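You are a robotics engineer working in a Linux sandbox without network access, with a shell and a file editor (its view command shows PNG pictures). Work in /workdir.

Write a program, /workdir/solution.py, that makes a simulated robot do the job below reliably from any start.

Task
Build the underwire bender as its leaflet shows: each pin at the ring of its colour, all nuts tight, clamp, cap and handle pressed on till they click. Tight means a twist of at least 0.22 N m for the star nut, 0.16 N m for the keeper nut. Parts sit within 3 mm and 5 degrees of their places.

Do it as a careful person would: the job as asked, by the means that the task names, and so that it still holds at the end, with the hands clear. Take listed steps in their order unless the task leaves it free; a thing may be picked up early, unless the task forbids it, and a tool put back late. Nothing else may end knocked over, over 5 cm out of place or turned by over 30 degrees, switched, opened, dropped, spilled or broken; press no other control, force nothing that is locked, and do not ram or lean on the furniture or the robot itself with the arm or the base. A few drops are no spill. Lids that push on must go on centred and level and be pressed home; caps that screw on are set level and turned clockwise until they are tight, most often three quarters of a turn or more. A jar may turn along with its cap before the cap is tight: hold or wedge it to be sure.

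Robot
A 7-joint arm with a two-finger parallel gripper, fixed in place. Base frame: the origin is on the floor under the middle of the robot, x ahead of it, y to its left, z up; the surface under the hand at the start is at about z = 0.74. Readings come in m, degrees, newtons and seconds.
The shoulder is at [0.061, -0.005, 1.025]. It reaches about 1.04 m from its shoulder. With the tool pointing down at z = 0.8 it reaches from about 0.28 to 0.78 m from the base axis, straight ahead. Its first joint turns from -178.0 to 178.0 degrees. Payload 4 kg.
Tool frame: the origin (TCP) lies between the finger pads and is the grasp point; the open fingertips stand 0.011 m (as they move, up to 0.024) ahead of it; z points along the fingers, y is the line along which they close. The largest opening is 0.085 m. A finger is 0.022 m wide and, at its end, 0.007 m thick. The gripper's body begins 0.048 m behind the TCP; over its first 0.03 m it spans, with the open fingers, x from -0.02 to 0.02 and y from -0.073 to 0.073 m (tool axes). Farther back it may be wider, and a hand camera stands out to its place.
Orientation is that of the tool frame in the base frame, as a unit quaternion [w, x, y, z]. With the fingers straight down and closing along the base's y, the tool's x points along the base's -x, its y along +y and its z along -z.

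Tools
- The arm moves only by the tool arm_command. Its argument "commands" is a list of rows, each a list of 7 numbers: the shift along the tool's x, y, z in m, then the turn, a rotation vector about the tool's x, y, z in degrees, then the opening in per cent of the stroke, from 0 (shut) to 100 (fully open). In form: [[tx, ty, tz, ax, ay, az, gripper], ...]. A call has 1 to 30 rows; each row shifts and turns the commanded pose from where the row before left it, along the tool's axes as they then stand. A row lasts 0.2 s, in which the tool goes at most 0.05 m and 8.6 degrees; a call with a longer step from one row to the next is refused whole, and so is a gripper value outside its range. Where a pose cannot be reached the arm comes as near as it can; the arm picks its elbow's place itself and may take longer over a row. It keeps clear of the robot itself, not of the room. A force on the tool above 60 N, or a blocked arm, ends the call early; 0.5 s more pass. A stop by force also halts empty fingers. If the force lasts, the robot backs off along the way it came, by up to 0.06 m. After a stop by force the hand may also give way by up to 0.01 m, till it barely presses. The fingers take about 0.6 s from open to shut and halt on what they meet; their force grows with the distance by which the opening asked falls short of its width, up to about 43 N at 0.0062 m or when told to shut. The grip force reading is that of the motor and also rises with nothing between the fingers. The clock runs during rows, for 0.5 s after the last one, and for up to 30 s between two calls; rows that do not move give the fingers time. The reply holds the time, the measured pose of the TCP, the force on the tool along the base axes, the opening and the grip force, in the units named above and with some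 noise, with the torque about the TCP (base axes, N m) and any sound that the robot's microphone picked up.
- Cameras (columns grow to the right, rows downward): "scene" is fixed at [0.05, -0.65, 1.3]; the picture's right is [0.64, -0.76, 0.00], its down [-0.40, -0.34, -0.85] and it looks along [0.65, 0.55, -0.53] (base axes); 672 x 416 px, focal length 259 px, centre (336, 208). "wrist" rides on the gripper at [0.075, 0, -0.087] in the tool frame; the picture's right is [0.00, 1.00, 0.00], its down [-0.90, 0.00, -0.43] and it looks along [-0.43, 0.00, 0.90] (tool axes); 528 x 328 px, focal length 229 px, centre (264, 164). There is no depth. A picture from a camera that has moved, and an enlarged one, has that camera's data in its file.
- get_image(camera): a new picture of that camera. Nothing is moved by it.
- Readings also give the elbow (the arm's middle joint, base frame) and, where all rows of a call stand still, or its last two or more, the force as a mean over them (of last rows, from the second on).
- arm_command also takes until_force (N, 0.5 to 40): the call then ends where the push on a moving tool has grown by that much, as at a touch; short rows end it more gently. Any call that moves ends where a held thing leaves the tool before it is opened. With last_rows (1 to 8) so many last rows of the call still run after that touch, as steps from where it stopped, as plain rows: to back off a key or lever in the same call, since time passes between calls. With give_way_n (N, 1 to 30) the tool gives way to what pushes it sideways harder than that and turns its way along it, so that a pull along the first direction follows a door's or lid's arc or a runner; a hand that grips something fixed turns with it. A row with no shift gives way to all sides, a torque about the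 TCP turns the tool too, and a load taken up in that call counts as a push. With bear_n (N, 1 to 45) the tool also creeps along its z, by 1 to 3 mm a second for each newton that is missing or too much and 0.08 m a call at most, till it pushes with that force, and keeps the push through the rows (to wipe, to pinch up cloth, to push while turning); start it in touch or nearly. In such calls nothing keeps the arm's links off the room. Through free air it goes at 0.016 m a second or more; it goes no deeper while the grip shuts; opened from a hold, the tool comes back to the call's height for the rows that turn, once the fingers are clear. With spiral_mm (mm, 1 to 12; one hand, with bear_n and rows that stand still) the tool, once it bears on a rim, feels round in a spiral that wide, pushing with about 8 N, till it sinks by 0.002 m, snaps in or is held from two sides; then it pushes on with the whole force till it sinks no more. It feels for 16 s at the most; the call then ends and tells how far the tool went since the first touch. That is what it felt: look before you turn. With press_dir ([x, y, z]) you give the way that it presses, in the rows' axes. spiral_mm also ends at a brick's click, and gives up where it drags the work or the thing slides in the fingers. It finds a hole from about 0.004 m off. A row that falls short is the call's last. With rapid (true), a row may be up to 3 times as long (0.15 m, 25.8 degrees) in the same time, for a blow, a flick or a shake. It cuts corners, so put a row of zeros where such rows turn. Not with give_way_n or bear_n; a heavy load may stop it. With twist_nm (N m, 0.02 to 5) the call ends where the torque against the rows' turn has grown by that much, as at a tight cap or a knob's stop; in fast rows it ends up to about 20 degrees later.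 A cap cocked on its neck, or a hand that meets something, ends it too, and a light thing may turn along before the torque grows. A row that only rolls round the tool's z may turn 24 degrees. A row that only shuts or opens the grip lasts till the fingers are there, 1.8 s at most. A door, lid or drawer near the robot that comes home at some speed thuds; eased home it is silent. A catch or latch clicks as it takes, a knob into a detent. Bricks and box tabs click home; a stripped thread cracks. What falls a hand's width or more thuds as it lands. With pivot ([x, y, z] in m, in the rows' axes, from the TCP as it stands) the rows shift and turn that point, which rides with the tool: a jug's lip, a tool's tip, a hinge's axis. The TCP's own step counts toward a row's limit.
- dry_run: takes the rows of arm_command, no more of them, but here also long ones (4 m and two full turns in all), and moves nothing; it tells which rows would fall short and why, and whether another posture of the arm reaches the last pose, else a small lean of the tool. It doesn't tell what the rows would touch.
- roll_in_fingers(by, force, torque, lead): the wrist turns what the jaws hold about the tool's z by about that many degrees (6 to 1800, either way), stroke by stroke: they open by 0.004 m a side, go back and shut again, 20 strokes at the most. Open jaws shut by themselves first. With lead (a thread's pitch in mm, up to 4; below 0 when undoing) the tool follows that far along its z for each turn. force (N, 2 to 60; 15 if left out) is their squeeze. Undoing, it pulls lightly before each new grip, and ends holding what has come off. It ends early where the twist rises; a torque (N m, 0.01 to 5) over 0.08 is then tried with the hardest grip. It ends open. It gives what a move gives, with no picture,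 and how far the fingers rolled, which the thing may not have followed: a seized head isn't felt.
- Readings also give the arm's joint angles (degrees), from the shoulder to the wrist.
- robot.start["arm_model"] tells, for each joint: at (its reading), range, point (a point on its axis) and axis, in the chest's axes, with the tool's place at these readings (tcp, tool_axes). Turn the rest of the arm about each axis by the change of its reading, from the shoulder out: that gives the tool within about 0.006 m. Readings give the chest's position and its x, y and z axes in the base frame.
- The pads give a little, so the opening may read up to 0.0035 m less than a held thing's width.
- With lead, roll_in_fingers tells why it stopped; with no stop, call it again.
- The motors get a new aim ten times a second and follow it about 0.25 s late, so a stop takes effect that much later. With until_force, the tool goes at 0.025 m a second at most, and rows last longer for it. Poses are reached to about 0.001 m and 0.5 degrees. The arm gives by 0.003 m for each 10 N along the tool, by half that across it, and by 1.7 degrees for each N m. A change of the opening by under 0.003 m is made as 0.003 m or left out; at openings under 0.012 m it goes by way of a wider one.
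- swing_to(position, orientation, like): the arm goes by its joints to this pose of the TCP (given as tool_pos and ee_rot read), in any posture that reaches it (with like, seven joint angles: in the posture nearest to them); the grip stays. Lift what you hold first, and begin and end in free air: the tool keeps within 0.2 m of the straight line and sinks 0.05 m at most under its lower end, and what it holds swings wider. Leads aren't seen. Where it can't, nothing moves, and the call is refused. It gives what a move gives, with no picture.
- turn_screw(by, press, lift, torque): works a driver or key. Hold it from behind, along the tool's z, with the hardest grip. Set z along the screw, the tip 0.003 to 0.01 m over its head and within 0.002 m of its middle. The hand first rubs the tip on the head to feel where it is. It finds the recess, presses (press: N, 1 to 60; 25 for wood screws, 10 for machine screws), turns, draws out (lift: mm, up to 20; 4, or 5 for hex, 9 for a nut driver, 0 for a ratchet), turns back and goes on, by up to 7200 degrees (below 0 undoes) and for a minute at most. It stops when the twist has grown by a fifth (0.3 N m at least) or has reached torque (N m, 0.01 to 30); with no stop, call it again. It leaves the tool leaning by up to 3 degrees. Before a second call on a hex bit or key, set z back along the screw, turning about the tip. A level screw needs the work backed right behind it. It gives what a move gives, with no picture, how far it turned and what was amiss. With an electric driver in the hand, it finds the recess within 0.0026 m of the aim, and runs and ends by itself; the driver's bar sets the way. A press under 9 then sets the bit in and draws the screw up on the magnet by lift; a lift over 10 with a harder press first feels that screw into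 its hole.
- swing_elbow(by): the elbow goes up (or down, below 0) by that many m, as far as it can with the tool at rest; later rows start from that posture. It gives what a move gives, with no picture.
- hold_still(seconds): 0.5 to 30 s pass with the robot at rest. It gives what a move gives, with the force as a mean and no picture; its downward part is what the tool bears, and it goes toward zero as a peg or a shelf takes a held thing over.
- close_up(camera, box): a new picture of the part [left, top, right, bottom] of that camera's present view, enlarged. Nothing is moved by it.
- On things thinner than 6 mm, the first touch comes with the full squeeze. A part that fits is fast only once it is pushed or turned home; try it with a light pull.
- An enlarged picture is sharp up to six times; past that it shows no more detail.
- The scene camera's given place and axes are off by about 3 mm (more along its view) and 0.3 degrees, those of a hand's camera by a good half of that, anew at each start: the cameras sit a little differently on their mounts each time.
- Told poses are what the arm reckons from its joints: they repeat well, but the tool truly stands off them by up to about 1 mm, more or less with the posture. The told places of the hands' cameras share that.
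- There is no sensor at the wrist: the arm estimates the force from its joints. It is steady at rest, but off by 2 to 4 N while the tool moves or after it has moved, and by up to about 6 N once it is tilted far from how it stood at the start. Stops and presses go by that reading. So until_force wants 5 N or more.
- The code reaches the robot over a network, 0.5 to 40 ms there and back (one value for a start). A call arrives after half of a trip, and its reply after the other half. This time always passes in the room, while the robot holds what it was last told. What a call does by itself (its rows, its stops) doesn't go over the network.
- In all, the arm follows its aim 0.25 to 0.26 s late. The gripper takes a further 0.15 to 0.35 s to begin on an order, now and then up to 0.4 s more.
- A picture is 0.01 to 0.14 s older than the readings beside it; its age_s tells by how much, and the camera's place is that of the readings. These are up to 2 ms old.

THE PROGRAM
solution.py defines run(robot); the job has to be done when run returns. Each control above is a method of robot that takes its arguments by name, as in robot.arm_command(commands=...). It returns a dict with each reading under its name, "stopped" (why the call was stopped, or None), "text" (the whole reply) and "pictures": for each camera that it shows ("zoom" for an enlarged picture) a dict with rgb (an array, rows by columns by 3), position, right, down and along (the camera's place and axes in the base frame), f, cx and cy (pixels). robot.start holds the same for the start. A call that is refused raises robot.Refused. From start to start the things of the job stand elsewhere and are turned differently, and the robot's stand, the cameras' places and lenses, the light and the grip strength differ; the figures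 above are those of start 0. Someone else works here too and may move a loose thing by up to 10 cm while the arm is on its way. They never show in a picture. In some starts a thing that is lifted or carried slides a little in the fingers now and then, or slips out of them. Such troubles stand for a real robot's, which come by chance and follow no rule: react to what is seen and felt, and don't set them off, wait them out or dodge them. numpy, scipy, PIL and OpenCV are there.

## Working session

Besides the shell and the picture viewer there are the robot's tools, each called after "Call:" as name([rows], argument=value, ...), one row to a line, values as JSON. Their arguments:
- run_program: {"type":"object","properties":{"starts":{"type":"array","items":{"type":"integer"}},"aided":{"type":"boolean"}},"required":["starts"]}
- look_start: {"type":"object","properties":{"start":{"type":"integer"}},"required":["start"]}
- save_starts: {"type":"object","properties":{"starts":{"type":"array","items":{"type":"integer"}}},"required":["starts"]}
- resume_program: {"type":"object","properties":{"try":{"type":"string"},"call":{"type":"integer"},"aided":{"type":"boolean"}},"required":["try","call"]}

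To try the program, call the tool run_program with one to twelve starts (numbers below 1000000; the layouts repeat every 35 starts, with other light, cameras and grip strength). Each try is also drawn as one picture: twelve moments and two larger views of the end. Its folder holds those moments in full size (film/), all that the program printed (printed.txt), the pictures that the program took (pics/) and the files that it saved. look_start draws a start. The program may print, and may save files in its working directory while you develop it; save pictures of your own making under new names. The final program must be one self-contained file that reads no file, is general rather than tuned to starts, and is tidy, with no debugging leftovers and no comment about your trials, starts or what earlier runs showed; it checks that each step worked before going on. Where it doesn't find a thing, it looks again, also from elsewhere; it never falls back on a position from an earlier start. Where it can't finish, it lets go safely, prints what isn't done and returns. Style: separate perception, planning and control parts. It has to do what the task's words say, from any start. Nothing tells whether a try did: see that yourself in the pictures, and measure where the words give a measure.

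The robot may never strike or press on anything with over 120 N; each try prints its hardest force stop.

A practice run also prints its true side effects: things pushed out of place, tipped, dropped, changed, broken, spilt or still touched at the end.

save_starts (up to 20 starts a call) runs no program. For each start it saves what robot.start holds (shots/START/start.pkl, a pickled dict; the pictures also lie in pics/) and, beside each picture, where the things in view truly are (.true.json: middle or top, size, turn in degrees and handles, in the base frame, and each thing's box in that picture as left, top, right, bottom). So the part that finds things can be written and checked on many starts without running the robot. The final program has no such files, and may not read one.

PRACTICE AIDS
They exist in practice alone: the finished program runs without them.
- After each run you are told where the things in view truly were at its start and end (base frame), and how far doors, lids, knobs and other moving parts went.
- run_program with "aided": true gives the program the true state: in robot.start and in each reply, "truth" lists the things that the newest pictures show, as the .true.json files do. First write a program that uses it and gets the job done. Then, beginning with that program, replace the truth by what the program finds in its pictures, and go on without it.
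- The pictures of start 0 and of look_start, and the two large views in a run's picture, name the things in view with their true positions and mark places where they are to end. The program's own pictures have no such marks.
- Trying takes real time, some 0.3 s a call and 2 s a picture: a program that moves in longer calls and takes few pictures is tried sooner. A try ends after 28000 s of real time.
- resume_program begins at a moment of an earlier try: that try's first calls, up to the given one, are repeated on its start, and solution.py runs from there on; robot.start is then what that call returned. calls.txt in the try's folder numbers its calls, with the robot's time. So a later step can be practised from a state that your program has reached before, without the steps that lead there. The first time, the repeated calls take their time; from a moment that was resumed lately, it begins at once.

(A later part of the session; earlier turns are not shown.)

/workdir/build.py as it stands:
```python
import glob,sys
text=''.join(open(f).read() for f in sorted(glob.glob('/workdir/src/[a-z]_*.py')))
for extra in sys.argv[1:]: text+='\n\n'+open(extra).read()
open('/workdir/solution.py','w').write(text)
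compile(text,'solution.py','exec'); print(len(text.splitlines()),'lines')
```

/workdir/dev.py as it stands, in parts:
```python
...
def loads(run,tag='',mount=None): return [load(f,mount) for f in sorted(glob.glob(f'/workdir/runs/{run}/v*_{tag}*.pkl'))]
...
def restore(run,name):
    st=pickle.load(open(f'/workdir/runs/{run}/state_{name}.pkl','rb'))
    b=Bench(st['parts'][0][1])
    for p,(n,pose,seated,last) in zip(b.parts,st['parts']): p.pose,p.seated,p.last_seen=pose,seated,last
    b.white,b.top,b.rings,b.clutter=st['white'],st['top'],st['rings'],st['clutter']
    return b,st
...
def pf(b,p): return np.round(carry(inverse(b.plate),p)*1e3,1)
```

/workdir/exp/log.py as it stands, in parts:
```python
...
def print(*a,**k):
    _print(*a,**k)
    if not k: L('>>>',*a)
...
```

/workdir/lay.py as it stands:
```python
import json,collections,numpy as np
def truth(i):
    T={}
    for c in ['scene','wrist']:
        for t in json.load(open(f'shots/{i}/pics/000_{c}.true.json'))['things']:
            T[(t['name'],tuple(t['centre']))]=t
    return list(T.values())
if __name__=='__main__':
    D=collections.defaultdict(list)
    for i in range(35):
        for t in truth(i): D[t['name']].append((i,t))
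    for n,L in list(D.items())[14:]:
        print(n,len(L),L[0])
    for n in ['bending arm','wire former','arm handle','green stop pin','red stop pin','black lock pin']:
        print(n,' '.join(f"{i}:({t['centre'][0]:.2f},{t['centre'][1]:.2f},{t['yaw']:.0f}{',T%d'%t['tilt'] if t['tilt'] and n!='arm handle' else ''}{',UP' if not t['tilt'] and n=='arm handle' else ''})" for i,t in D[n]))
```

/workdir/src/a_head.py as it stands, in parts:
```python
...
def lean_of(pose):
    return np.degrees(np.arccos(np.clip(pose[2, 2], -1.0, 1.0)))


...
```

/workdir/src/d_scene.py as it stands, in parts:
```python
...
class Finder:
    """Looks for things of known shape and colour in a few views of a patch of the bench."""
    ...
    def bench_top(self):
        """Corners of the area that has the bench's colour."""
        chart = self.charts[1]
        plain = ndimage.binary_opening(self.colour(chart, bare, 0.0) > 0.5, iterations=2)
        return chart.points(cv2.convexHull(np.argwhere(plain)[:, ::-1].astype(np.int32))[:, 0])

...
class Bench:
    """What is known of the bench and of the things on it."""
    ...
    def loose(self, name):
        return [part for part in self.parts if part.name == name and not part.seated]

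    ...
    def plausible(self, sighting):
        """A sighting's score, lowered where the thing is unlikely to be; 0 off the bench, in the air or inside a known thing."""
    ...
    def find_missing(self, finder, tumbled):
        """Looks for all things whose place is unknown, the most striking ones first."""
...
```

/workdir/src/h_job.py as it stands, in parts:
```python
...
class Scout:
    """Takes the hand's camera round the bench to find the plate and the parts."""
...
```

```bash
cd /workdir && cat src/h_job.py
```

```text
# ======================================================================== the job

class Scout:
    """Takes the hand's camera round the bench to find the plate and the parts."""
    SURVEY = ((0.0, -0.02), (0.12, -0.15), (0.36, -0.15), (0.24, -0.02), (0.36, 0.11), (0.12, 0.11),
              (-0.12, 0.11), (-0.36, 0.11), (-0.24, -0.02), (-0.36, -0.15), (-0.12, -0.15))
    AROUND = ((0.0, 0.0), (0.09, -0.06), (0.09, 0.08), (-0.09, 0.08), (-0.09, -0.06))
    WHOLE = np.array([(-0.54, -0.27), (0.52, 0.32)])
    CLOSE_SCORE = 0.36

    def __init__(self, arm):
        self.arm = arm
        self.bench = Bench(self._find_plate())
        self.planner = Planner(arm.reach, self.bench)

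    def _find_plate(self):
        bearing = self.arm.reach.bearing(self.arm.pose[:3, 3])
        for swerve in (0.0, -30.0, 30.0, -60.0, 60.0):
            self.arm.stand_by(bearing + swerve, BENCH_HEIGHT)
            support, plate = find_plate(self.arm.look(), BENCH_HEIGHT)
            if support > 0.62:
                return plate
        raise Trouble("the base plate is not in sight")

    def _look_from(self, tools):
        views, self.arm.opening = [], STROKE
        for tool in tools:
            try:
                self.arm.glide(self.planner.route(self.arm.aim, tool, hand_boxes(STROKE)))
                views.append(self.arm.look())
                self.arm.ease_posture(self.bench.origin)
            except Trouble:
                self.arm.stand_by(self.arm.reach.bearing(self.bench.plate[:3, 3]), self.bench.z)
        if not views:
            raise Trouble("the camera cannot be brought there")
        return views

    def _look_at(self, spots, height):
        tools = [self.planner.viewpoint(carry(self.bench.origin, (x, y, 0.0)), height) for x, y in spots]
        return self._look_from([tool for tool in tools if tool is not None])

    def survey(self):
        """Maps the bench, and learns from the plate how the camera sits on the hand."""
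        arm, bench = self.arm, self.bench
        views = self._look_at(self.SURVEY, 0.30)
        bench.base.pose = align(views, PLATE, bench.plate, on_bench(3.0 * MM, 1.0, 3.0 * MM))
        above = carry(bench.plate, (-0.02, -0.03, 0.12))
        tools = [frame(above, tool_rotation(arm.reach.bearing(above) + swerve)) for swerve in (-120, -40, 40, 120)]
        close = self._look_from([tool for tool in tools if arm.reach.slack([tool])[0] > 0.0])
        bench.base.pose, arm.mount = calibrate(views + close, bench.plate)
        bench.white = bench_colour(views, bench.plate)
        bench.find_rings(views + close)
        finder = Finder(views, bench, *self.WHOLE)
        bench.top = finder.bench_top()
        bench.find_missing(finder, tumbled=False)
        bench.clutter = finder.clutter()

    def search(self, part):
        """Looks for a lost part round the place where it was last seen, then all over the bench."""
        bench, areas = self.bench, [(self.SURVEY, 0.27, *self.WHOLE)]
        if part.last_seen is not None:
            centre = carry(inverse(bench.origin), part.last_seen)[:2]
            areas.insert(0, (np.clip(centre + self.AROUND, (-0.42, -0.2), (0.4, 0.16)), 0.22, centre - 0.17, centre + 0.17))
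        for spots, height, low, high in areas:
            views = self._look_at(spots, height)
            bench.recheck(views)
            finder = Finder(views, bench, low, high)
            for _ in range(3):
                bench.find_missing(finder, tumbled=True)
                if part.pose is None:
                    break
                finder.rule_out(part.name, part.middle)
                with contextlib.suppress(Trouble):
                    return self._confirm(part)
        raise Trouble("it is nowhere in sight")

    def _confirm(self, part):
        """Goes to inspect a part from the nearest place that the camera can get to."""
        tool = next((tool for height in (0.16, 0.2, 0.25) if (tool := self.planner.viewpoint(part.middle, height)) is not None), None)
        if tool is not None:
            self.arm.glide(self.planner.route(self.arm.aim, tool, hand_boxes(STROKE)))
            self.inspect(part)

    def _close_look(self, part, pose, margin):
        view = self.arm.look(carry(pose, part.shape.middle), 1.15 * part.shape.size.max() + margin)
        return self.bench.screen(view, part)

    def inspect(self, part):
        """Makes sure from close by that a loose part is where it is thought to be, and refines its pose."""
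        seen = refine(self._close_look(part, part.pose, 0.03), self.bench.white, part.name, part.pose)
        if seen.score < self.CLOSE_SCORE:
            self.bench.disown(part)
            raise Trouble("it is not where it was seen")
        part.pose = seen.pose
        part.last_seen = part.middle

    def sight_hold(self, part, hold):
        """How a part sits in the fingers."""
        view = self.arm.look(carry(self.arm.pose @ hold, part.shape.middle), 1.1 * part.shape.size.max() + 0.02)
        hold, support = fit_hold(view, part.shape, hold)
        if support < 0.42:
            raise Trouble("it has shifted in the fingers")
        return hold

    def sight_seat(self, step, part, hold):
        """Where a step's part has to enter and where it has to end, as the camera sees it from this posture."""
        bench, view = self.bench, self.arm.look()

        def refit(thing, guess, freedom, pivot):
            bench.screen(view, thing).screens.append((part.shape, view.tool @ hold))
            pose = align([view], thing.shape, guess, freedom, 4.0, pivot)
            if edge_support([view], thing.shape, pose) < 0.45:
                raise Trouble(f"the {thing.name} is not where it should be")
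            return pose

        offset = refit(bench.base, bench.plate, on_bench(MM, 0.2, 0.5 * MM), bench.seat(step)[:3, 3]) @ inverse(bench.plate)
        if step.carrier or step.through:
            other = bench.seated(step.carrier or step.through)
            guess = offset @ other.pose
            other.pose = inverse(offset) @ refit(other, guess, on_bench(0.5 * MM, 1.5, 0.3 * MM), guess[:3, 3])
        seat = offset @ bench.seat(step)
        if not step.through:
            return seat[:3, 3], seat
        return np.append(carry(offset @ other.pose, np.array(step.seat) * MM)[:2], seat[2, 3]), seat

    def find_on_peg(self, part, step):
        """Looks for a part on the line of its seat, and tells whether it is there."""
        seat = self.bench.seat(step)
        view = self._close_look(part, seat, 0.05)
        freedom = on_bench(0.5 * MM, float(not part.is_round), MM)
        found = [rate([view], self.bench.white, part.name, shifted(seat, height * MM * UP), freedom, 4.0, CLOSE_SLACK)
                 for height in np.arange(0.0, step.entry + 2.0, 3.0)]
        least = max(self.CLOSE_SCORE, 0.9 * max(seen.score for seen in found))
        part.pose = next((seen.pose for seen in found if seen.score >= least), None)
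        part.last_seen = seat[:3, 3]
        return part.pose is not None


class Builder:
    """Carries out the leaflet's steps, checking each and trying again after a mishap."""
    ATTEMPTS = 16
    MOST_LEAN = {"loose": 45.0, "press": 10.0, "screw": 0.0}
    LOOK_GAP = 22.0 * MM
    TOUCH, MOST_PUSH = 8.0, 51.0

    def __init__(self, arm, scout):
        self.arm, self.scout, self.bench, self.planner = arm, scout, scout.bench, scout.planner
        self.part = self.move = None
        self.stagings = self.clicks = 0

    def carry_out(self, step):
        self.stagings, self.clicks = 0, self.arm.clicks
        for _ in range(self.ATTEMPTS):
            try:
                self.free_hand(step)
                if self._attempt(step):
                    return
            except Trouble as trouble:
                print(f"{step.name}: {trouble}; trying again")
        raise Trouble(f"the {step.name} could not be fitted")

    def _attempt(self, step):
        """One go at a step; False where it only got the part into a better position."""
        part = next((part for part in self.bench.loose(step.name) if self._is_started(part, step)), None)
        tight = False
        if part is None:
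            part, move, direct = self._choose(step)
            self._take(part, move)
            if not direct:
                self._set_down()
                return False
            self._insert(step)
            tight = step.fit == "screw" and self._tighten(step)
            self._let_go(step)
        elif step.fit == "screw":
            self._grasp(part, self._move_to_seat(part, step))
            tight = self._tighten(step)
            self._let_go(step)
        if step.fit == "press" and self.arm.clicks == self.clicks:
            self._press(part, step)
        if self._height(part, step) > 2.5 * MM or (step.fit == "screw" and not tight):
            raise Trouble("it is not home yet")
        part.seated = True
        if part.is_round:
            part.pose = self.bench.seat(step)
        return True

    def _height(self, part, step):
        """How far a part stands over its seat; infinite unless it is on the seat's line."""
        if part.pose is None:
            return np.inf
        offset = inverse(self.bench.seat(step)) @ part.pose
        askew = lean_of(offset) > 5.0 or (not part.is_round and abs(yaw_of(offset)) > 4.0)
        return np.inf if askew or np.linalg.norm(offset[:2, 3]) > 2.5 * MM else offset[2, 3]

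    def _is_started(self, part, step):
        """Whether a part is already so far on its peg that it need not be taken off again."""
        return self._height(part, step) < (2.5 if step.fit == "loose" else step.entry / 2.0) * MM

    def _move_to_seat(self, part, step):
        rise, most_lean = step.entry * MM + self.LOOK_GAP, self.MOST_LEAN[step.fit]
        return self.planner.move(part, partial(self.planner.seating, part, self.bench.seat(step), rise, most_lean))

    def _choose(self, step):
        """The part to take next and a move for it, and whether that move ends on the step's seat."""
        bench, planner = self.bench, self.planner
        if all(part.pose is None for part in bench.loose(step.name)):
            self.scout.search(bench.loose(step.name)[0])
        parts = [part for part in bench.loose(step.name) if part.pose is not None]

        def hindering(points, within):
            return [part for _, part in planner.neighbours(points, within) if part not in parts][:2]

        options = [(planner.shut_in(step), False), (parts, True)]
        if self.stagings >= 3:
            options.append((hindering(bench.seat(step)[None, :3, 3], 0.09), False))
        for candidates, direct in options + [(parts, False), (hindering(parts[0].points, 0.035), False)]:
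            moves = [(part, self._move_to_seat(part, step) if direct else planner.staging(part)) for part in candidates]
            moves = [(part, move, direct) for part, move in moves if move is not None]
            if moves:
                self.stagings += not direct
                return min(moves, key=lambda choice: choice[1].cost)
        bench.disown(parts[0])
        raise Trouble("the fingers cannot get at it")

    def _travel(self, goal):
        arm = self.arm
        boxes = hand_boxes(arm.width, arm.opening)
        if self.part is not None:
            boxes = np.vstack([hand_boxes(arm.width), load_box(self.part.shape, self.move.hold)])
        arm.glide(self.planner.route(arm.aim, goal, boxes))

    @property
    def _holding(self):
        return self.arm.opening == 0.0 and self.arm.width > 2.0 * MM

    def _grasp(self, part, move):
        arm, before = self.arm, part.pose
        if move is None:
            raise Trouble("the fingers cannot get at it")
        arm.opening = move.opening
        self._travel(shifted(move.pick, HOVER * UP))
        self.scout.inspect(part)
        if np.any(np.greater(gap_between(before, part.pose), (6.0 * MM, 6.0))):
            raise Trouble("it has shifted")
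        pick = part.pose @ inverse(before) @ move.pick
        arm.glide([shifted(pick, (HOVER - 5.0 * MM) * UP)], rest=0)
        if all(arm.feel_down(pick[2, 3], self.TOUCH) > 2.0 * MM for _ in range(2)):
            part.pose = None
            arm.glide([shifted(pick, HOVER * UP)], rest=0)
            raise Trouble("the fingers met something on the way down")
        arm.grip(0.0)
        if not -4.5 * MM < arm.width - move.pinch.width * MM < 2.5 * MM:
            part.pose = None
            arm.grip(move.opening)
            arm.rise(HOVER)
            raise Trouble("the fingers did not close on it")
        goal = move.place @ move.hold
        move.hold = squared_up(inverse(arm.pose) @ part.pose, move.pinch)
        move.place = goal @ inverse(move.hold)
        self.part, self.move, part.pose = part, move, None

    def _take(self, part, move):
        self._grasp(part, move)
        self.arm.rise(HOVER)

    def _carry(self, rise):
        """Brings the held part over its goal, and plans anew if it has slid in the fingers."""
        part, move = self.part, self.move
        for _ in range(3):
            if move.place is None:
                move.place = move.placing(move.pinch, move.hold)[1]
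            if move.place is None:
                raise Trouble("it cannot be set down as it is held")
            self._travel(shifted(move.place, rise * UP))
            if not self._holding:
                raise Trouble("it has slipped out")
            goal, before = move.place @ move.hold, move.hold
            move.hold = self.scout.sight_hold(part, before)
            slide = np.linalg.norm(carry(move.hold, part.shape.middle) - carry(before, part.shape.middle))
            move.place = goal @ inverse(move.hold) if slide < 2.5 * MM and gap_between(before, move.hold)[1] < 4.0 else None
            if move.place is not None:
                return
        raise Trouble("it keeps sliding in the fingers")

    def _set_down(self):
        arm, part, move = self.arm, self.part, self.move
        self._carry(0.03)
        arm.glide([shifted(move.place, 8.0 * MM * UP)], rest=0)
        arm.feel_down(move.place[2, 3] - 1.5 * MM, 6.0)
        self._open()
        part.pose = settled(part.shape, move.place @ move.hold, self.bench.z)
        arm.rise(HOVER)

    def _open(self):
        self.arm.grip(max(self.move.opening, self.arm.width + 2.0 * MM))
        self.part.last_seen = carry(self.arm.pose @ self.move.hold, self.part.shape.middle)
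        self.part = self.move = None

    def _insert(self, step):
        """Lowers the held part on to its peg or into its hole."""
        arm, part, move = self.arm, self.part, self.move
        rise = step.entry * MM + self.LOOK_GAP
        for _ in range(3):
            self._carry(rise)
            entry, seat = self.scout.sight_seat(step, part, move.hold)
            if part.is_round:
                seat = seat @ flat(0.0, 0.0, 0.0, yaw_of(inverse(seat) @ move.place @ move.hold))
            move.place = seat @ inverse(move.hold)
            if step.fit == "screw":
                if np.linalg.norm(move.hold[:2, 3]) > 1.8 * MM or lean_of(move.hold) < 176.5:
                    raise Trouble("it is not in line with the hand")
                rotation = tool_rotation(tool_angles(move.place)[0])
                move.place = frame(seat[:3, 3] - rotation @ move.hold[:3, 3], rotation)
            if self._lower(step, seat[:3, 3] - entry):
                return
            arm.glide([shifted(arm.aim, (move.place[2, 3] + rise - arm.aim[2, 3]) * UP)], rest=0)
        raise Trouble("it does not go on")

    def _lower(self, step, sidestep):
        """Goes down by feel, with a sidestep once the tip is through a hole; tells whether the part got far enough."""
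        arm, home = self.arm, self.move.place[2, 3]
        ready = shifted(self.move.place, (step.entry + 3.0) * MM * UP - sidestep)
        arm.glide([ready])
        arm.trim(ready)

        def sink(height, leeway):
            if arm.feel_down(home + height, self.TOUCH) > leeway and self._holding:
                arm.spiral(3.0 * MM)
                arm.feel_down(home + height, self.TOUCH)
            if not self._holding:
                raise Trouble("it has slipped out")
            return arm.pose[2, 3] - home - height < leeway

        if step.through:
            if not sink((step.entry - 12.0) * MM, 3.0 * MM):
                return False
            arm.trim(self.move.place)
        return sink(-MM, {"loose": 3.0, "press": step.entry / 2.0, "screw": step.entry + 3.0}[step.fit] * MM)

    def _tighten(self, step):
        """Screws the nut between the fingers down; tells whether the twist has risen well over the least asked for."""
        arm, lowest = self.arm, self.move.place[2, 3] - 5.0 * MM
        for _ in range(8):
            turns = (arm.pose[2, 3] - lowest) / (step.lead * MM)
            stiff = arm.roll(np.clip(360.0 * turns, 90.0, 1800.0), step.lead, 1.5 * step.twist)
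            if (stiff or turns < 0.5) and arm.wring(1.15 * step.twist, 2.3 * step.twist):
                return True
            if turns < 0.5:
                break
        return False

    def _let_go(self, step):
        """Opens the fingers, draws back and looks whether the part has stayed on."""
        arm, part = self.arm, self.part
        self._open()
        arm.rise(step.entry * MM + 0.035)
        if step.fit == "screw":
            arm.unwind()
        if not self.scout.find_on_peg(part, step):
            raise Trouble("it has not stayed on")

    def _press(self, part, step):
        """Pushes a part home with the shut fingertips."""
        arm, tool = self.arm, self.planner.pressing(part)
        if tool is None or not self._is_started(part, step):
            raise Trouble("it cannot be pressed as it stands")
        arm.grip(0.0)
        self._travel(shifted(tool, 12.0 * MM * UP))
        arm.feel_down(tool[2, 3] - 4.0 * MM, 6.0)
        arm.push_till_click(self.MOST_PUSH)
        arm.rise(0.04)
        arm.grip(0.05)
        if not self.scout.find_on_peg(part, step) or arm.clicks == self.clicks:
            raise Trouble("it has not clicked")

    def free_hand(self, step):
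        """Sets down or looks after whatever a mishap has left in the fingers, and eases the arm's posture."""
        arm, part, move = self.arm, self.part, self.move
        for placing in self.planner.parkings(part, arm.pose[:3, 3], part.name not in PINS) if part is not None else []:
            if self.part is not None and self._holding:
                move.placing, move.place = placing, None
                with contextlib.suppress(Trouble):
                    self._set_down()
        if self.part is not None and self._holding:
            self._lay_aside()
        if self.part is not None:
            self._open()
            arm.rise(HOVER)
            if np.linalg.norm((part.last_seen - self.bench.seat(step)[:3, 3])[:2]) < 0.02:
                self.scout.find_on_peg(part, step)
        arm.ease_posture(self.bench.origin)

    def _lay_aside(self):
        """Lowers the hand over a free place till whatever it holds touches the bench."""
        arm = self.arm
        for _, spot in self.planner.spots(self.part, arm.pose[:3, 3])[:1]:
            self._travel(frame(spot + 0.09 * UP, tool_rotation(arm.reach.bearing(spot))))
        arm.feel_down(self.bench.z, 6.0)


def run(robot):
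    arm, builder, done = Arm(robot), None, 0
    try:
        scout = Scout(arm)
        scout.survey()
        builder = Builder(arm, scout)
        for step in STEPS:
            builder.carry_out(step)
            done += 1
        print("The bender is built.")
    except Trouble as trouble:
        print(f"Giving up: {trouble}. Not done: {', '.join(step.name for step in STEPS[done:])}.")
    try:
        if builder is not None:
            builder.free_hand(STEPS[min(done, len(STEPS) - 1)])
        arm.opening = STROKE
        arm.rise(0.08)
    except Trouble as trouble:
        print(f"The hand could not be drawn back further: {trouble}.")
```

```bash
cd /workdir && python3 build.py exp/log.py && cat exp/log.py && cat dev.py && cat exp/refind.py && cat exp/inv.py && cat lg
```

```text
2213 lines
import pickle as _pickle, time as _time, functools as _ft, traceback as _tb, resource as _res
np.set_printoptions(precision=2, suppress=True, linewidth=200)
_S=dict(count=0,tag='',time=0,truth=None,bench=None,calls=0)
_f=open('log.txt','a')
def L(*a): print('%6.1f c%d'%(_S['time'],_S['calls']),*a,file=_f,flush=True)
_print=print
def print(*a,**k):
    _print(*a,**k)
    if not k: L('>>>',*a)
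def _pf(p):
    b=_S['bench']; return np.round(carry(inverse(b.plate),p)*1e3,1) if b else p
def _tr(name,near=None):
    t=_S['truth'] or []; t=t['things'] if isinstance(t,dict) else t
    t=[x for x in t if x['name']==name]
    if near is not None: t=sorted(t,key=lambda x:np.linalg.norm(x['centre']-near))[:1]
    return [(_pf(np.array(x['centre'])).tolist(),x['tilt'],x['yaw']) for x in t]
def wrap(cls,name,after=None,before=None):
    get=(lambda: globals()[name]) if cls is None else (lambda: getattr(cls,name)); old=get()
    def new(*a,**k):
        if before: before(*a,**k)
        r=old(*a,**k)
        if after: after(r,*a,**k)
        return r
    globals().__setitem__(name,new) if cls is None else setattr(cls,name,new)
def _called(r,arm,control,**k):
    _S['calls']+=1; _S['time']=r.get('time',_S['time']); arm.reply=r
    if r.get('pictures'): arm._picture=list(r['pictures'].values())[0]; _S['truth']=r.get('truth')
    odd={x:r[x] for x in r if x not in ('mean force','stopped','text','time','tool_pos','ee_rot','force','moment','grip_width','grasp_force','joint angles','elbow','truth','pictures','chest position','chest axes',"joints allow a turn about the tool's z of")}
    st=r.get('stopped')
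    if st and 'changed by as much' in st: st=None
    odd={x:v for x,v in odd.items() if v!='' and not x.startswith('stopped in') and control!='swing_elbow'}
    if odd or st or control in('swing_to',) or 'spiral_mm' in k: L('    !',control,'spiral'*('spiral_mm' in k),st or '',odd or '','j',np.round(arm.joints),'w %.1f'%(arm.width*1e3),'z %.1f'%(arm.pose[2,3]*1e3),'F',arm.force)
wrap(Arm,'call',_called)
def _looked(view,self,*a,**k):
    _S['count']+=1
    pic=dict(self._picture); pic['rgb']=cv2.imencode('.png',np.asarray(pic['rgb'])[...,::-1])[1].tobytes()
    b=_S['bench']
    _pickle.dump(dict(picture=pic,tool=self.pose,opening=self.width,mount=self.mount,truth=_S['truth'],time=_S['time'],extra=_S.get('extra'),parts=b and [(p.name,p.pose,p.seated) for p in b.parts]),open('v%03d_%s.pkl'%(_S['count'],_S['tag'].replace(' ','_')),'wb'))
    if _S['tag'] in('survey','search'): L('   view',_S['count'],np.round(self.joints))
wrap(Arm,'look',_looked)
def tag(t,extra=None): _S['tag']=t; _S['extra']=extra
def _state(name,b=None):
    B=_S['bench']; _pickle.dump(dict(parts=[(p.name,p.pose,p.seated,p.last_seen) for p in B.parts],white=B.white,top=B.top,rings=B.rings,clutter=B.clutter,mistakes=B.mistakes,mount=_S['arm'].mount,aim=_S['arm'].aim,opening=_S['arm'].opening,calls=_S['calls'],count=_S['count']),open(f'state_{name}.pkl','wb'))
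def _inv(self):
    out=[p.name+(' MISSING' if p.pose is None else ' %s lean %.0f'%(_pf(p.middle),lean_of(p.pose))) for p in self.bench.parts[1:] if not p.seated]
    L('  inventory','; '.join(out),'clutter',len(self.bench.clutter),'cpu %.0f'%_time.process_time(),'MB',_res.getrusage(0).ru_maxrss//1000)
wrap(Scout,'_find_plate',lambda r,s:L('plate',r[:3,3],round(yaw_of(r))),lambda s:tag('plate'))
def _sv(s): _S['bench']=s.bench; _S['arm']=s.arm; tag('survey')
wrap(Scout,'survey',lambda r,s:(_inv(s),L('  mount',(s.arm.mount-MOUNT)[:3,3]*1e3,'rings',[STOP_HOLES.index(h) for h in s.bench.rings.values()])),_sv)
wrap(Scout,'search',lambda r,s,p:_inv(s),lambda s,p:(tag('search'),L('  search',p.name,p.last_seen is not None and _pf(p.last_seen)),_state('search%03d'%_S['count'])))
_R=[]
wrap(None,'rate',lambda r,views,white,name,*a,**k:_R.append(r) if len(views)==1 and _S['tag'][:3] in('pre','pos') else None)
_ins=Scout.inspect
def _inspect(s,part):
    tag('pre '+part.name,part.pose); _R.clear(); old=part.pose
    try: _ins(s,part)
    finally: L('  inspect',_S['count'],'%.2f/%d'%(max(r.score for r in _R),len(_R)),(max(_R,key=lambda r:r.score).pose-old)[:3,3]*1e3,'%.1f deg'%gap_between(max(_R,key=lambda r:r.score).pose,old)[1],'at',_pf(carry(old,part.shape.middle)),'true',_tr(part.name,carry(old,part.shape.middle)))
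Scout.inspect=_inspect
wrap(Scout,'sight_hold',None,lambda s,p,h:tag('hand '+p.name,h))
wrap(None,'fit_hold',lambda r,v,sh,h:L('  hold',_S['count'],'%.2f'%r[1],(carry(r[0],sh.middle)-carry(h,sh.middle))*1e3,np.degrees(Rotation.from_matrix(r[0][:3,:3]@h[:3,:3].T).as_rotvec()),'w %.1f'%(v.opening*1e3)))
wrap(Scout,'sight_seat',lambda r,s,step,p,h:L('  seat',_S['count'],(r[1]-s.bench.seat(step))[:3,3]*1e3,'entry',(r[0]-r[1][:3,3])*1e3),lambda s,step,p,h:tag('wide '+p.name,h))
wrap(Scout,'find_on_peg',lambda r,s,p,step:L('  on peg',_S['count'],r,' '.join('%.2f'%x.score for x in _R),r and (inverse(s.bench.seat(step))@p.pose)[:3,3]*1e3,r and 'yaw %.1f'%yaw_of(inverse(s.bench.seat(step))@p.pose),'true',_tr(p.name,s.bench.seat(step)[:3,3])),lambda s,p,step:(tag('post '+p.name),_R.clear()))
wrap(Builder,'carry_out',None,lambda s,step:(L('STEP',STEPS.index(step),step.name),_state('step%02d'%STEPS.index(step))))
wrap(Builder,'_choose',lambda r,s,step:L(' choose',r[0].name,_pf(r[0].middle),'direct' if r[2] else 'stage to %s lean %.0f'%(_pf(r[1].place[:3,3]),lean_of(r[1].place@r[1].hold)),'cost %.1f'%r[1].cost,np.round(tool_angles(r[1].pick)),np.round(tool_angles(r[1].place)),'pinch',r[1].pinch.width))
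wrap(Builder,'_grasp',lambda r,s,p,m:L('  grasped w %.1f'%(s.arm.width*1e3),'j',np.round(s.arm.joints)))
wrap(Arm,'feel_down',lambda r,s,z,f:L('   down left %.1f'%(r*1e3),'touch' if s.stopped else '','F',s.force))
wrap(Builder,'_lower',lambda r,s,step,side:L('  lowered',r,(s.arm.pose-s.move.place)[:3,3]*1e3,'j',np.round(s.arm.joints)))
_pk=[0]
def _follow(r,s,*a,**k): _pk[0]=max(_pk[0],s.force[2])
wrap(Arm,'follow',_follow)
wrap(Arm,'push_till_click',lambda r,s,m:L('  pushed',r,'%.0f N'%_pk[0]),lambda s,m:_pk.__setitem__(0,0))
_tw=[]
wrap(Arm,'_twist_after',lambda r,s,d:_tw.append(r))
wrap(Arm,'wring',lambda r,s,a,b:L('  wring',r,'idle',np.array(_tw[:3]),np.array(_tw[3:])-np.mean(_tw[:3])),lambda s,a,b:_tw.clear())
wrap(Builder,'_tighten',lambda r,s,step:L('  tighten',r,(s.arm.pose-s.move.place)[:3,3]*1e3))
_run=run
def run(robot):
    try: _run(robot)
    except Exception: L(_tb.format_exc()); raise
    finally: L('END cpu %.0f'%_time.process_time(),'MB',_res.getrusage(0).ru_maxrss//1000)
import glob, json, pickle, sys, time
from PIL import Image
def _load():
    return '\n'.join(open(f).read() for f in sorted(glob.glob('/workdir/src/[a-z]_*.py')))
exec(compile(_load(),'src','exec'),globals())
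def pic(path):
    if path.endswith('.png'): path=path[:-4]
    d=json.load(open(path+'.json')); d['rgb']=np.array(Image.open(path+'.png').convert('RGB')); return d
def toolpose(d):
    q=d['ee_rot']; return frame(d['tool_pos'],Rotation.from_quat([*q[1:],q[0]]).as_matrix())
def draw(view,items,scale=1,crop=None):
    im=cv2.resize(view.rgb.astype(np.uint8),None,fx=scale,fy=scale,interpolation=cv2.INTER_CUBIC)
    for k,(shape,pose) in enumerate(items):
        p,t=visible_edges(view,shape,pose,5.0/scale)
        for u in view.project(carry(pose,p)):
            x,y=np.round((u+0.5)*scale-0.5).astype(int)
            im[max(y,0):y+1,max(x,0):x+1]=[(0,255,0),(255,0,255),(0,255,255)][k%3]
    return im
def sheet(ims,out,cols=3):
    h=max(i.shape[0] for i in ims); w=max(i.shape[1] for i in ims)
    W=np.zeros((h*((len(ims)+cols-1)//cols),w*cols,3),np.uint8)
    for k,i in enumerate(ims): W[(k//cols)*h:(k//cols)*h+i.shape[0],(k%cols)*w:(k%cols)*w+i.shape[1]]=i
    Image.fromarray(W).save(out)
def ortho(view,pose,z,x0,x1,y0,y1,s,grid=10):
    xs=np.arange(x0,x1,1/s); ys=np.arange(y1,y0,-1/s)
    X,Y=np.meshgrid(xs,ys)
    P=carry(pose,np.dstack([X,Y,np.full_like(X,z)])*MM)
    im=sample(view.rgb,view.project(P)).clip(0,255).astype(np.uint8).copy()
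    if grid:
        for x in range(int(np.ceil(x0/grid))*grid,int(x1),grid):
            c=int(round((x-x0)*s)); im[::4,c]=(0,255,255); cv2.putText(im,str(x),(c+1,10),0,0.35,(255,255,0))
        for y in range(int(np.ceil(y0/grid+1e-6))*grid,int(y1),grid):
            c=int(round((y1-y)*s)); im[c,::4]=(0,255,255); cv2.putText(im,str(y),(1,c-1),0,0.35,(255,255,0))
    return im
def raw_edges(shape,eye,step):
    found=[p for s in shape.solids for p in s.edges(eye,step)]
    return np.vstack([p for p,_ in found]),np.vstack([t for _,t in found])
def parfit(groups,build,P,sig,poses,psig=(1e-3,1e-3,1e-3,5e-3,5e-3,5e-3),widths=(6,4,3,2,1.5,1.2,1.2),common=(3e-3,3e-3,3e-3,0,0,0.03)):
    """groups: lists of views that share a pose; P params (mm); sig dict of free ones"""
    names=list(sig); P=dict(P); poses=list(poses); n=len(names); G=len(groups)
    spread=np.array([sig[k] for k in names]+list(psig)*G+[max(c,1e-9) for c in common]); moved=np.zeros(len(spread))
    for w in widths:
        shape=build(P); alts=[build({**P,k:P[k]+1e-4}) for k in names]; M=[]
        for g,views in enumerate(groups):
            pose=poses[g]
            for v in views:
                eye=carry(inverse(pose),v.eye); step=3.01*v.pixel_size(carry(pose,shape.middle))
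                p,t=raw_edges(shape,eye,step); ok=~shape.blocks(p,eye)&v.shows(carry(pose,p))
                if ok.sum()<5: continue
                W=carry(pose,p[ok]); px,nr=image_normals(v,W,t[ok]@pose[:3,:3].T)
                Jm=motion_jacobian(v,W,nr,pose[:3,3]); J=np.zeros((ok.sum(),len(spread)))
                J[:,n+6*g:n+6*g+6]=Jm; J[:,-6:]=Jm
                for i,a in enumerate(alts):
                    q,_=raw_edges(a,eye,step)
                    if q.shape==p.shape: J[:,i]=(((q-p)[ok]@pose[:3,:3].T)*Jm[:,:3]).sum(1)/1e-4
                M.append((J,*edge_peaks(v,px,nr,2.5*w+1)))
        st=settle(M,spread,moved,np.geomspace(w,max(w/1.5,0.8),5)); moved+=st
        for i,k in enumerate(names): P[k]+=st[i]
        poses=[nudged(poses[g],st[n+6*g:n+6*g+6]+st[-6:],poses[g][:3,3]) for g in range(G)]
    print({k:round(float(P[k]),2) for k in names})
    return P,poses

def view_of(d,mount=MOUNT): return View(d,toolpose(d),mount,d['grip_width'])

def load(path,mount=None):
    d=pickle.load(open(path,'rb')); p=d['picture']
    p['rgb']=cv2.imdecode(np.frombuffer(p['rgb'],np.uint8),1)[...,::-1].copy()
    v=View(p,d['tool'],d['mount'] if mount is None else mount,d['opening']); v.truth=d['truth']; v.told=d['tool']; v.picture=p; v.path=path
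    return v
def loads(run,tag='',mount=None): return [load(f,mount) for f in sorted(glob.glob(f'/workdir/runs/{run}/v*_{tag}*.pkl'))]
np.set_printoptions(precision=2,suppress=True,linewidth=200)

def restore(run,name):
    st=pickle.load(open(f'/workdir/runs/{run}/state_{name}.pkl','rb'))
    b=Bench(st['parts'][0][1])
    for p,(n,pose,seated,last) in zip(b.parts,st['parts']): p.pose,p.seated,p.last_seen=pose,seated,last
    b.white,b.top,b.rings,b.clutter=st['white'],st['top'],st['rings'],st['clutter']
    return b,st
def reach_of(start): return Reach(pickle.load(open(f'/workdir/shots/{start%35}/start.pkl','rb')))
def pf(b,p): return np.round(carry(inverse(b.plate),p)*1e3,1)
from dev import *
run,state,name,a,z=sys.argv[1],sys.argv[2],sys.argv[3].replace('_',' '),int(sys.argv[4]),int(sys.argv[5])
b,st=restore(run,state)
views=[load(f,st['mount']) for f in sorted(glob.glob(f'runs/{run}/v*.pkl')) if a<=int(f.split('/')[-1][1:4])<=z]
part=[p for p in b.loose(name) if p.pose is None or len(b.loose(name))==1][0]; part.pose=None
t0=time.time(); b.recheck(views)
print('lost',[p.name for p in b.parts if p.pose is None])
c=carry(inverse(b.origin),part.last_seen)[:2] if len(views)<7 else None
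F=Finder(views,b,c-0.17,c+0.17) if c is not None else Finder(views,b,*Scout.WHOLE)
for v in views: b.screen(v)
S=F.sightings(name,{0.0,PLATE_THICKNESS},True,5)
for s in sorted(S,key=b.plausible,reverse=True)[:6]: print('%.2f %.2f'%(s.score,b.plausible(s)),pf(b,carry(s.pose,SHAPES[name].middle)),'lean %.0f'%lean_of(s.pose))
print('%.0f s'%(time.time()-t0))
from dev import *
from lay import truth
runs=[r.split('/')[1] for r in sorted(glob.glob('runs/*/state_step00.pkl'))]
if len(sys.argv)>2: runs=[r for r in runs if any(a in r for a in sys.argv[2:])]
k=int(sys.argv[1])
for run in (runs[k::2] if k<2 else runs):
    b0,st=restore(run,'step00'); views=loads(run,'survey',st['mount'])[:11]; t0=time.time()
    b=Bench(b0.plate); b.white=b0.white; F=Finder(views,b,*Scout.WHOLE); b.top=F.bench_top()
    sc={}; old=b.plausible
    def pl(s):
        r=old(s); sc[s.pose.tobytes()]=r; return r
    b.plausible=pl; b.find_missing(F,False)
    T={}
    for v in views:
        t=v.truth; t=(t['things'] if isinstance(t,dict) else t) or []
        for x in t: T[(x['name'],*np.round(x['centre'],2))]=x
    out=[]; low=[]
    for p in b.parts[1:]:
        if p.pose is None: out.append(p.name+' MISSING'); continue
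        low.append((round(sc[p.pose.tobytes()],2),p.name))
        t=[x for x in T.values() if x['name']==p.name]
        if not t or p.name not in PINCHES: continue
        x=min(t,key=lambda x:np.linalg.norm(x['centre']-p.middle)); e=np.linalg.norm(x['centre']-p.middle)*1e3
        if e>2.5 or abs(x['tilt']-lean_of(p.pose))>3.5: out.append('%s %.1f mm lean %.0f/%.0f'%(p.name,e,lean_of(p.pose),x['tilt']))
    print(run,'%.0fs'%(time.time()-t0),out,[(float(a),n) for a,n in sorted(low)[:3]],flush=True)
#!/bin/bash
grep -v "   view\|! get_image\|! close_up\|! swing_elbow" runs/$1/log.txt | cut -c1-${2:-230}
```

```bash
cd /workdir && cat exp/plan.py && cat exp/stats.py && cat exp/tumble.py && cat exp/ov3.py; df -h /workdir | tail -1; du -sh runs
```

```text
from exp.data import *
from exp.layouts import plate_of
from lay import truth
def world(i):
    P=plate_of(i); B=Bench(P); T=[t for t in truth(i) if t['name'] in PINCHES]
    B.top=carry(B.origin,[(-0.54,-0.215,0),(0.52,-0.215,0),(0.52,0.32,0),(-0.54,0.32,0)]); B.rings={'red stop pin':STOP_HOLES[3],'green stop pin':STOP_HOLES[1]}
    B.parts[1].pose=B.origin@frame((-0.018,0.16,0.0035),turn('x',60)); B.parts[2].pose=B.origin@flat(0.1885,0.04,0)
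    for t in T:
        p=[p for p in B.parts if p.name==t['name'] and p.pose is None]
        if p: p[0].pose=tpose(t)
    for n,y in (('red stop pin',0.084),('green stop pin',0.04)):
        p=B.loose(n)[0]
        if p.pose is None: p.pose=B.origin@flat(0.1885,y,0.023)
    return B
class A: pass
if __name__=='__main__':
  for i in (range(int(sys.argv[1]),35,2) if len(sys.argv)==2 else map(int,sys.argv[2:])):
    s=pickle.load(open(f'shots/{i}/start.pkl','rb')); reach=Reach(s); B=world(i); pl=Planner(reach,B); out=[]; t0=time.time()
    sc=A(); sc.bench=B; sc.planner=pl; b=Builder(None,sc)
    nv=sum(pl.viewpoint(carry(B.origin,(x,y,0)),0.3) is None for x,y in Scout.SURVEY)
    if nv: out.append(f'{nv} views lacking')
    at=pl.viewpoint(carry(B.origin,(0,0,0)),0.3)
    for step in STEPS:
        parts=[p for p in B.loose(step.name) if p.pose is not None]
        if not parts:
            p=B.loose(step.name)[0]
        else:
          note=''; b.stagings=0
          for k in range(5):
            try: p,m,direct=b._choose(step)
            except Trouble as e: note+=' FAIL'; p=parts[0]; break
            try:
                pl.route(at,shifted(m.pick,HOVER*UP),hand_boxes(m.opening)); keep=p.pose; p.pose=None
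                at=shifted(m.place,(step.entry*MM+0.022 if direct else 0.03)*UP)
                pl.route(shifted(m.pick,HOVER*UP),at,np.vstack([hand_boxes(m.pinch.width*MM),load_box(p.shape,m.hold)]))
            except Trouble: note+=' NOROUTE'
            p.pose=m.place@m.hold if direct else settled(p.shape,m.place@m.hold,B.z); at=shifted(m.place,(step.entry*MM+0.035 if direct else 0.05)*UP)
            if not direct or m.cost>25: note+=(' ['+p.name+']' if p.name!=step.name else '')+' %s%.0f(%.0f,%.0f)'%('D' if direct else 'S' if p.pose[2,2]>0.9 else 'L',m.cost,tool_angles(m.pick)[1],tool_angles(m.place)[1])
            if direct: break
          else: note+=' LOOP'
          if note and not (step.name=='arm handle' and note.count('(')<3 and note.upper()==note and 'O' not in note and 'F' not in note): out.append(step.name.split()[-1]+note)
        p=p if p.name==step.name else B.loose(step.name)[0]; p.pose=B.seat(step); p.seated=True
        if step.fit=='press':
            t=pl.pressing(p)
            if t is None or abs(tool_angles(t)[1])>1: out.append('press %s %s'%(step.name,t is not None and round(tool_angles(t)[1])))
    print(i,'%.0fs'%(time.time()-t0),'; '.join(out),flush=True)
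from dev import *
import collections, re
pat=sys.argv[1]; only=sys.argv[2:] 
R=collections.defaultdict(list)
for f in sorted(glob.glob('runs/*/v*.pkl')):
    if not re.search(pat,f): continue
    tag=f.split('/')[-1][5:-4]
    if '_' not in tag: continue
    kind,name=tag.split('_',1); 
    if only and name not in only: continue
    name=name.replace('_',' ')
    if kind not in('pre','hand'): continue
    d=pickle.load(open(f,'rb')); v=load(f); run=f.split('/')[1]; sh=SHAPES[name]
    st=pickle.load(open(f'runs/{run}/state_step00.pkl','rb'))
    if kind=='pre':
        tr=[t for t in (d['truth']['things'] if isinstance(d['truth'],dict) else d['truth'] or []) if t['name']==name and np.linalg.norm(np.array(t['centre'])-carry(d['extra'],sh.middle))<0.012]
        if not tr: continue
        v.screens[1:]=[(SHAPES[n],p) for n,p,_ in d['parts'] if p is not None and not np.allclose(p,d['extra'])]
        s=refine(v,st['white'],name,d['extra']); R[name,kind].append((s.score,edge_support([v],sh,s.pose),f))
    else:
        h,s=fit_hold(v,sh,d['extra']); R[name,kind].append((s,*((carry(h,sh.middle)-carry(d['extra'],sh.middle))*1e3),np.degrees(Rotation.from_matrix(h[:3,:3]@d['extra'][:3,:3].T).as_rotvec())[1],f))
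for k in sorted(R):
    a=np.array([r[:-1] for r in R[k]]); 
    print('%-16s %-4s n=%2d'%(*k,len(a)),'min %.2f med %.2f'%(a[:,0].min(),np.median(a[:,0])),'mean',a[:,1:].mean(0),'sd',a[:,1:].std(0),R[k][a[:,0].argmin()][-1][5:22])
def run(robot):
    arm=Arm(robot); scout=Scout(arm); scout.survey(); B=Builder(arm,scout); b=scout.bench; P=scout.planner
    for name in ["roller cap","wire clamp","keeper nut","thrust washer","guide roller","red stop pin"]:
        part=b.loose(name)[0]
        try:
            B.free_hand(STEPS[0])
            move=P.move(part,next(P.parkings(part,part.middle,False)))
            L('EXP',name,move is not None and (np.round(tool_angles(move.pick)),np.round(tool_angles(move.place))))
            if move is None: continue
            B._take(part,move); B._set_down()
            az=heading(part.pose[:3,2])
            for a,t in [(az,0),(az+180,0),(az+90,0),(az-90,0),(az,-30),(az+180,-30),(az,45),(az+180,45)]:
                tool=frame(part.middle+0.055*UP,tool_rotation(a,t))
                if arm.reach.slack([tool])[0]<2: continue
                try:
                    arm.opening=0.04
                    arm.glide(P.route(arm.aim,tool,hand_boxes(0.04,arm.width)))
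                    tag('lie '+name,part.pose); arm.look(part.middle,0.06); L('  lie',_S['count'],round(a-az),t,_tr(name,part.middle))
                except Trouble as e: L('  ',e)
        except Trouble as e: L('FAILED',name,e)
from dev import *
ims=[]
for f in sys.argv[2:]:
    run,n=f.split('/'); f=glob.glob(f'runs/{run}/v{n}*')[0]
    d=pickle.load(open(f,'rb')); v=load(f); tag=f.split('/')[-1][5:-4]; kind,name=tag.split('_',1); name=name.replace('_',' '); sh=SHAPES[name]
    st=pickle.load(open(f'runs/{run}/state_step00.pkl','rb'))
    if kind=='pre':
        g=d['extra']; p=refine(v,st['white'],name,g).pose
    elif kind=='hand':
        g=v.tool@d['extra']; p=v.tool@fit_hold(v,sh,d['extra'])[0]
    print(f,'e %.2f c %.2f'%(edge_support([v],sh,p),colour_support([v],st['white'],name,p,2.0)))
    im=draw(v,[(sh,p)]+[(sh,g)]*(sys.argv[1]=='1'),2); c=(v.project(carry(p,sh.middle))*2).astype(int)
    im=cv2.copyMakeBorder(im,300,300,300,300,0); ims.append(im[c[1]+300-240:c[1]+300+240,c[0]+300-210:c[0]+300+210])
sheet(ims,'v/a.png',3)
/dev/vda        252G  3.1G   79G   4% /
1.6G	runs
```

```bash
cd /workdir && export OMP_NUM_THREADS=1 OPENBLAS_NUM_THREADS=1 && (timeout 550 python3 -m exp.inv 0 > /tmp/i0.txt 2>&1 & timeout 550 python3 -m exp.inv 1 > /tmp/i1.txt 2>&1; wait); cat /tmp/i0.txt /tmp/i1.txt
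```

```text
019_start0 19s [] [(0.0, 'guide roller'), (0.0, 'guide roller'), (0.0, 'keeper nut')]
019_start4 18s [] [(0.0, 'guide roller'), (0.0, 'guide roller'), (0.0, 'keeper nut')]
020_start0 19s [] [(0.0, 'guide roller'), (0.0, 'guide roller'), (0.0, 'keeper nut')]
020_start25 20s [] [(0.0, 'guide roller'), (0.0, 'guide roller'), (0.0, 'keeper nut')]
025_start36 21s ['keeper nut 149.7 mm lean 0/0'] [(0.0, 'guide roller'), (0.0, 'guide roller'), (0.0, 'keeper nut')]
025_start38 21s ['keeper nut 192.7 mm lean 0/0'] [(0.0, 'guide roller'), (0.0, 'guide roller'), (0.0, 'keeper nut')]
025_start42 21s [] [(0.0, 'guide roller'), (0.0, 'guide roller'), (0.0, 'keeper nut')]
025_start51 21s ['black lock pin 633.8 mm lean 0/3'] [(0.0, 'guide roller'), (0.0, 'guide roller'), (0.0, 'keeper nut')]
019_start12 18s [] [(0.0, 'guide roller'), (0.0, 'guide roller'), (0.0, 'keeper nut')]
019_start7 18s ['black lock pin 1.7 mm lean 123/115', 'keeper nut 103.9 mm lean 0/0'] [(0.0, 'guide roller'), (0.0, 'guide roller'), (0.0, 'keeper nut')]
020_start19 19s [] [(0.0, 'guide roller'), (0.0, 'guide roller'), (0.0, 'keeper nut')]
020_start7 20s ['keeper nut 104.0 mm lean 0/0'] [(0.0, 'guide roller'), (0.0, 'guide roller'), (0.0, 'keeper nut')]
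025_start37 21s [] [(0.0, 'guide roller'), (0.0, 'guide roller'), (0.0, 'keeper nut')]
025_start39 21s [] [(0.0, 'guide roller'), (0.0, 'guide roller'), (0.0, 'keeper nut')]
025_start47 21s [] [(0.0, 'guide roller'), (0.0, 'guide roller'), (0.0, 'keeper nut')]
025_start54 22s [] [(0.0, 'guide roller'), (0.0, 'guide roller'), (0.0, 'keeper nut')]
```

```bash
cd /workdir && cat > exp/inv2.py <<'EOF'
from dev import *
run,name=sys.argv[1],sys.argv[2].replace('_',' ')
b0,st=restore(run,'step00'); views=loads(run,'survey',st['mount'])[:11]
b=Bench(b0.plate); b.white=b0.white; F=Finder(views,b,*Scout.WHOLE); b.top=F.bench_top()
b.find_missing(F,False)
print('found',[(pf(b,p.middle),round(lean_of(p.pose))) for p in b.loose(name) if p.pose is not None])
print('then ',[(pf(b,p.middle),round(lean_of(p.pose))) for p in b0.loose(name) if p.pose is not None])
T={}
for v in views:
    t=v.truth; t=(t['things'] if isinstance(t,dict) else t) or []
    for x in t:
        if x['name']==name: T[tuple(np.round(x['centre'],2))]=x
print('true ',[(pf(b,np.array(x['centre'])),x['tilt']) for x in T.values()])
for p in b.loose(name): p.pose=None
for s in sorted(F.known[name,0.0],key=lambda s:-s.score)[:6]: print('%.2f %.2f'%(s.score,b.plausible(s)),pf(b,s.middle),round(lean_of(s.pose)))
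EOF
export OMP_NUM_THREADS=1 OPENBLAS_NUM_THREADS=1; (python3 -m exp.inv2 025_start36 keeper_nut; python3 -m exp.inv2 025_start38 keeper_nut) > /tmp/a.txt 2>&1 & (python3 -m exp.inv2 025_start51 black_lock_pin; python3 -m exp.inv2 020_start7 keeper_nut) > /tmp/b.txt 2>&1; wait; cat /tmp/a.txt /tmp/b.txt
```

```text
found [(array([380. , -27.9,  -7. ]), 0), (array([230.9, -17.1,  -7.1]), 0)]
then  [(array([231. , -17.2,  -7.4]), 0), (array([380. , -27.9,  -7.1]), 0)]
true  [(array([230.7, -16.4,  -6.7]), 0)]
0.56 0.56 [380.  -27.9  -7. ] 0
0.52 0.52 [230.9 -17.1  -7.1] 0
0.46 0.00 [ 262.2 -136.7   -7.7] 0
0.43 0.00 [302.5  68.1  -8.4] 0
0.41 0.00 [207.7 -82.9  -7.7] 0
0.39 0.00 [-335.6 -121.6   -7.9] 0
found [(array([124.1, 131. ,  -7.2]), 0), (array([312. ,  86.1,  -7.1]), 0)]
then  [(array([124.2, 131.1,  -7.3]), 0), (array([312.3,  86.2,  -7.3]), 0)]
true  [(array([124.7, 131.4,  -6.2]), 0)]
0.54 0.54 [124.1 131.   -7.2] 0
0.54 0.54 [312.   86.1  -7.1] 0
0.44 0.00 [ 205.8 -143.    -7.8] 0
0.42 0.00 [316.3 -73.6  -8.1] 0
0.35 0.00 [-343.3  -97.6   -7.6] 0
0.34 0.00 [ 405.6 -168.1   -7.6] 0
found [(array([-437.4, -137.8,   10.5]), 0)]
then  [(array([-437.4, -137.8,   10.5]), 0)]
true  [(array([187. , -29.3,  15.2]), 3)]
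0.35 0.35 [-437.4 -137.8   10.5] 0
0.33 0.33 [188.6 -30.6  10.9] 0
0.31 0.19 [487.2 242.7  -7.9] 89
0.31 0.19 [487.2 242.7  -7.9] 89
0.29 0.26 [430.9 190.3  10.5] 0
0.29 0.19 [460.5 140.1  -7.4] 80
found [(array([296.7,  18.4,  -7.1]), 0), (array([373.4, -53.6,  -7. ]), 0)]
then  [(array([296.9,  18.5,  -7.2]), 0), (array([373.3, -53.6,  -7. ]), 0)]
true  [(array([372.7, -52.6,  -6.9]), 0)]
0.55 0.55 [296.7  18.4  -7.1] 0
0.51 0.51 [373.4 -53.6  -7. ] 0
0.51 0.00 [ -99.  -103.5   -8.2] 0
0.51 0.00 [ -12.4 -158.4   -7.7] 0
0.46 0.00 [176.5 -91.4  -8.2] 0
0.38 0.00 [-345.  -171.4   -7.5] 0
```

```bash
cd /workdir && export OMP_NUM_THREADS=1 OPENBLAS_NUM_THREADS=1 && (timeout 550 python3 -m exp.plan 0 > /tmp/i0.txt 2>&1 & timeout 550 python3 -m exp.plan 1 > /tmp/i1.txt 2>&1; wait); cat /tmp/i0.txt /tmp/i1.txt | cut -c1-220; for r in 025_start36 025_start38 025_start51 025_start47 025_start37; do echo $r; ls runs/$r | grep state_search | tr '\n' ' '; echo; grep -n "  search" runs/$r/log.txt | head -5; done
```

```text
0 6s nut S2(10,10); cap S6(20,15)
2 5s nut S2(10,10)
4 5s arm [black lock pin] S1(-0,-0)
6 4s arm [black lock pin] S2(-0,-0); cap S7(20,15)
8 7s roller D25(10,10)
10 6s 
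12 4s 
14 4s 
16 5s 
18 4s 
20 5s 
22 5s nut S2(10,10)
24 4s 
26 5s 
28 4s 
30 5s 
32 4s 
34 5s 
1 3s 
3 5s nut S2(10,10); nut S3(10,10)
5 4s arm [black lock pin] S1(-0,-0)
7 10s pin FAIL
9 4s 
11 2s 
13 5s 
15 3s 
17 5s nut S3(10,10); roller D25(10,10)
19 7s pin FAIL
21 4s clamp S7(20,15)
23 5s 
25 6s arm [guide roller] S1(-0,-0); former NOROUTE
27 9s arm [black lock pin] S1(-0,-0); roller D46(10,10); nut S2(10,10)
29 3s 
31 5s 
33 5s nut S2(10,10); plate D28(-30,-30)
025_start36
state_search021.pkl state_search090.pkl state_search095.pkl state_search100.pkl state_search105.pkl state_search111.pkl state_search116.pkl state_search121.pkl state_search127.pkl state_search133.pkl state_search138.pkl 
37: 117.0 c63   search bending arm [-138.8  -73.7   89.4]
227: 951.4 c438   search keeper nut [-74. -39.  39.]
235: 964.0 c449   search keeper nut [-74. -39.  39.]
243: 983.1 c459   search keeper nut [-74. -39.  39.]
251:1002.7 c469   search keeper nut [-74. -39.  39.]
025_start38
state_search021.pkl state_search047.pkl 
37: 117.3 c62   search bending arm [-122.3   -6.    88.2]
110: 507.2 c215   search wire clamp [-337.5 -149.9   42.4]
025_start51
state_search025.pkl state_search100.pkl state_search117.pkl state_search141.pkl state_search158.pkl state_search175.pkl state_search191.pkl state_search208.pkl state_search224.pkl state_search240.pkl state_search257.pkl state_search274.pkl state_search290.pkl state_search306.pkl 
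44: 130.5 c73   search black lock pin [-437.4 -137.8   10.5]
226: 797.0 c442   search keeper nut [240.9 -30.   -7.2]
248: 857.6 c481   search keeper nut [240.9 -30.   -7.2]
292:1140.9 c570   search keeper nut [240.9 -30.   -7.2]
313:1201.4 c609   search keeper nut [240.9 -30.   -7.2]
025_start47
state_search070.pkl 
171: 643.4 c329   search keeper plate [324.1 -84.4  18.8]
025_start37
```

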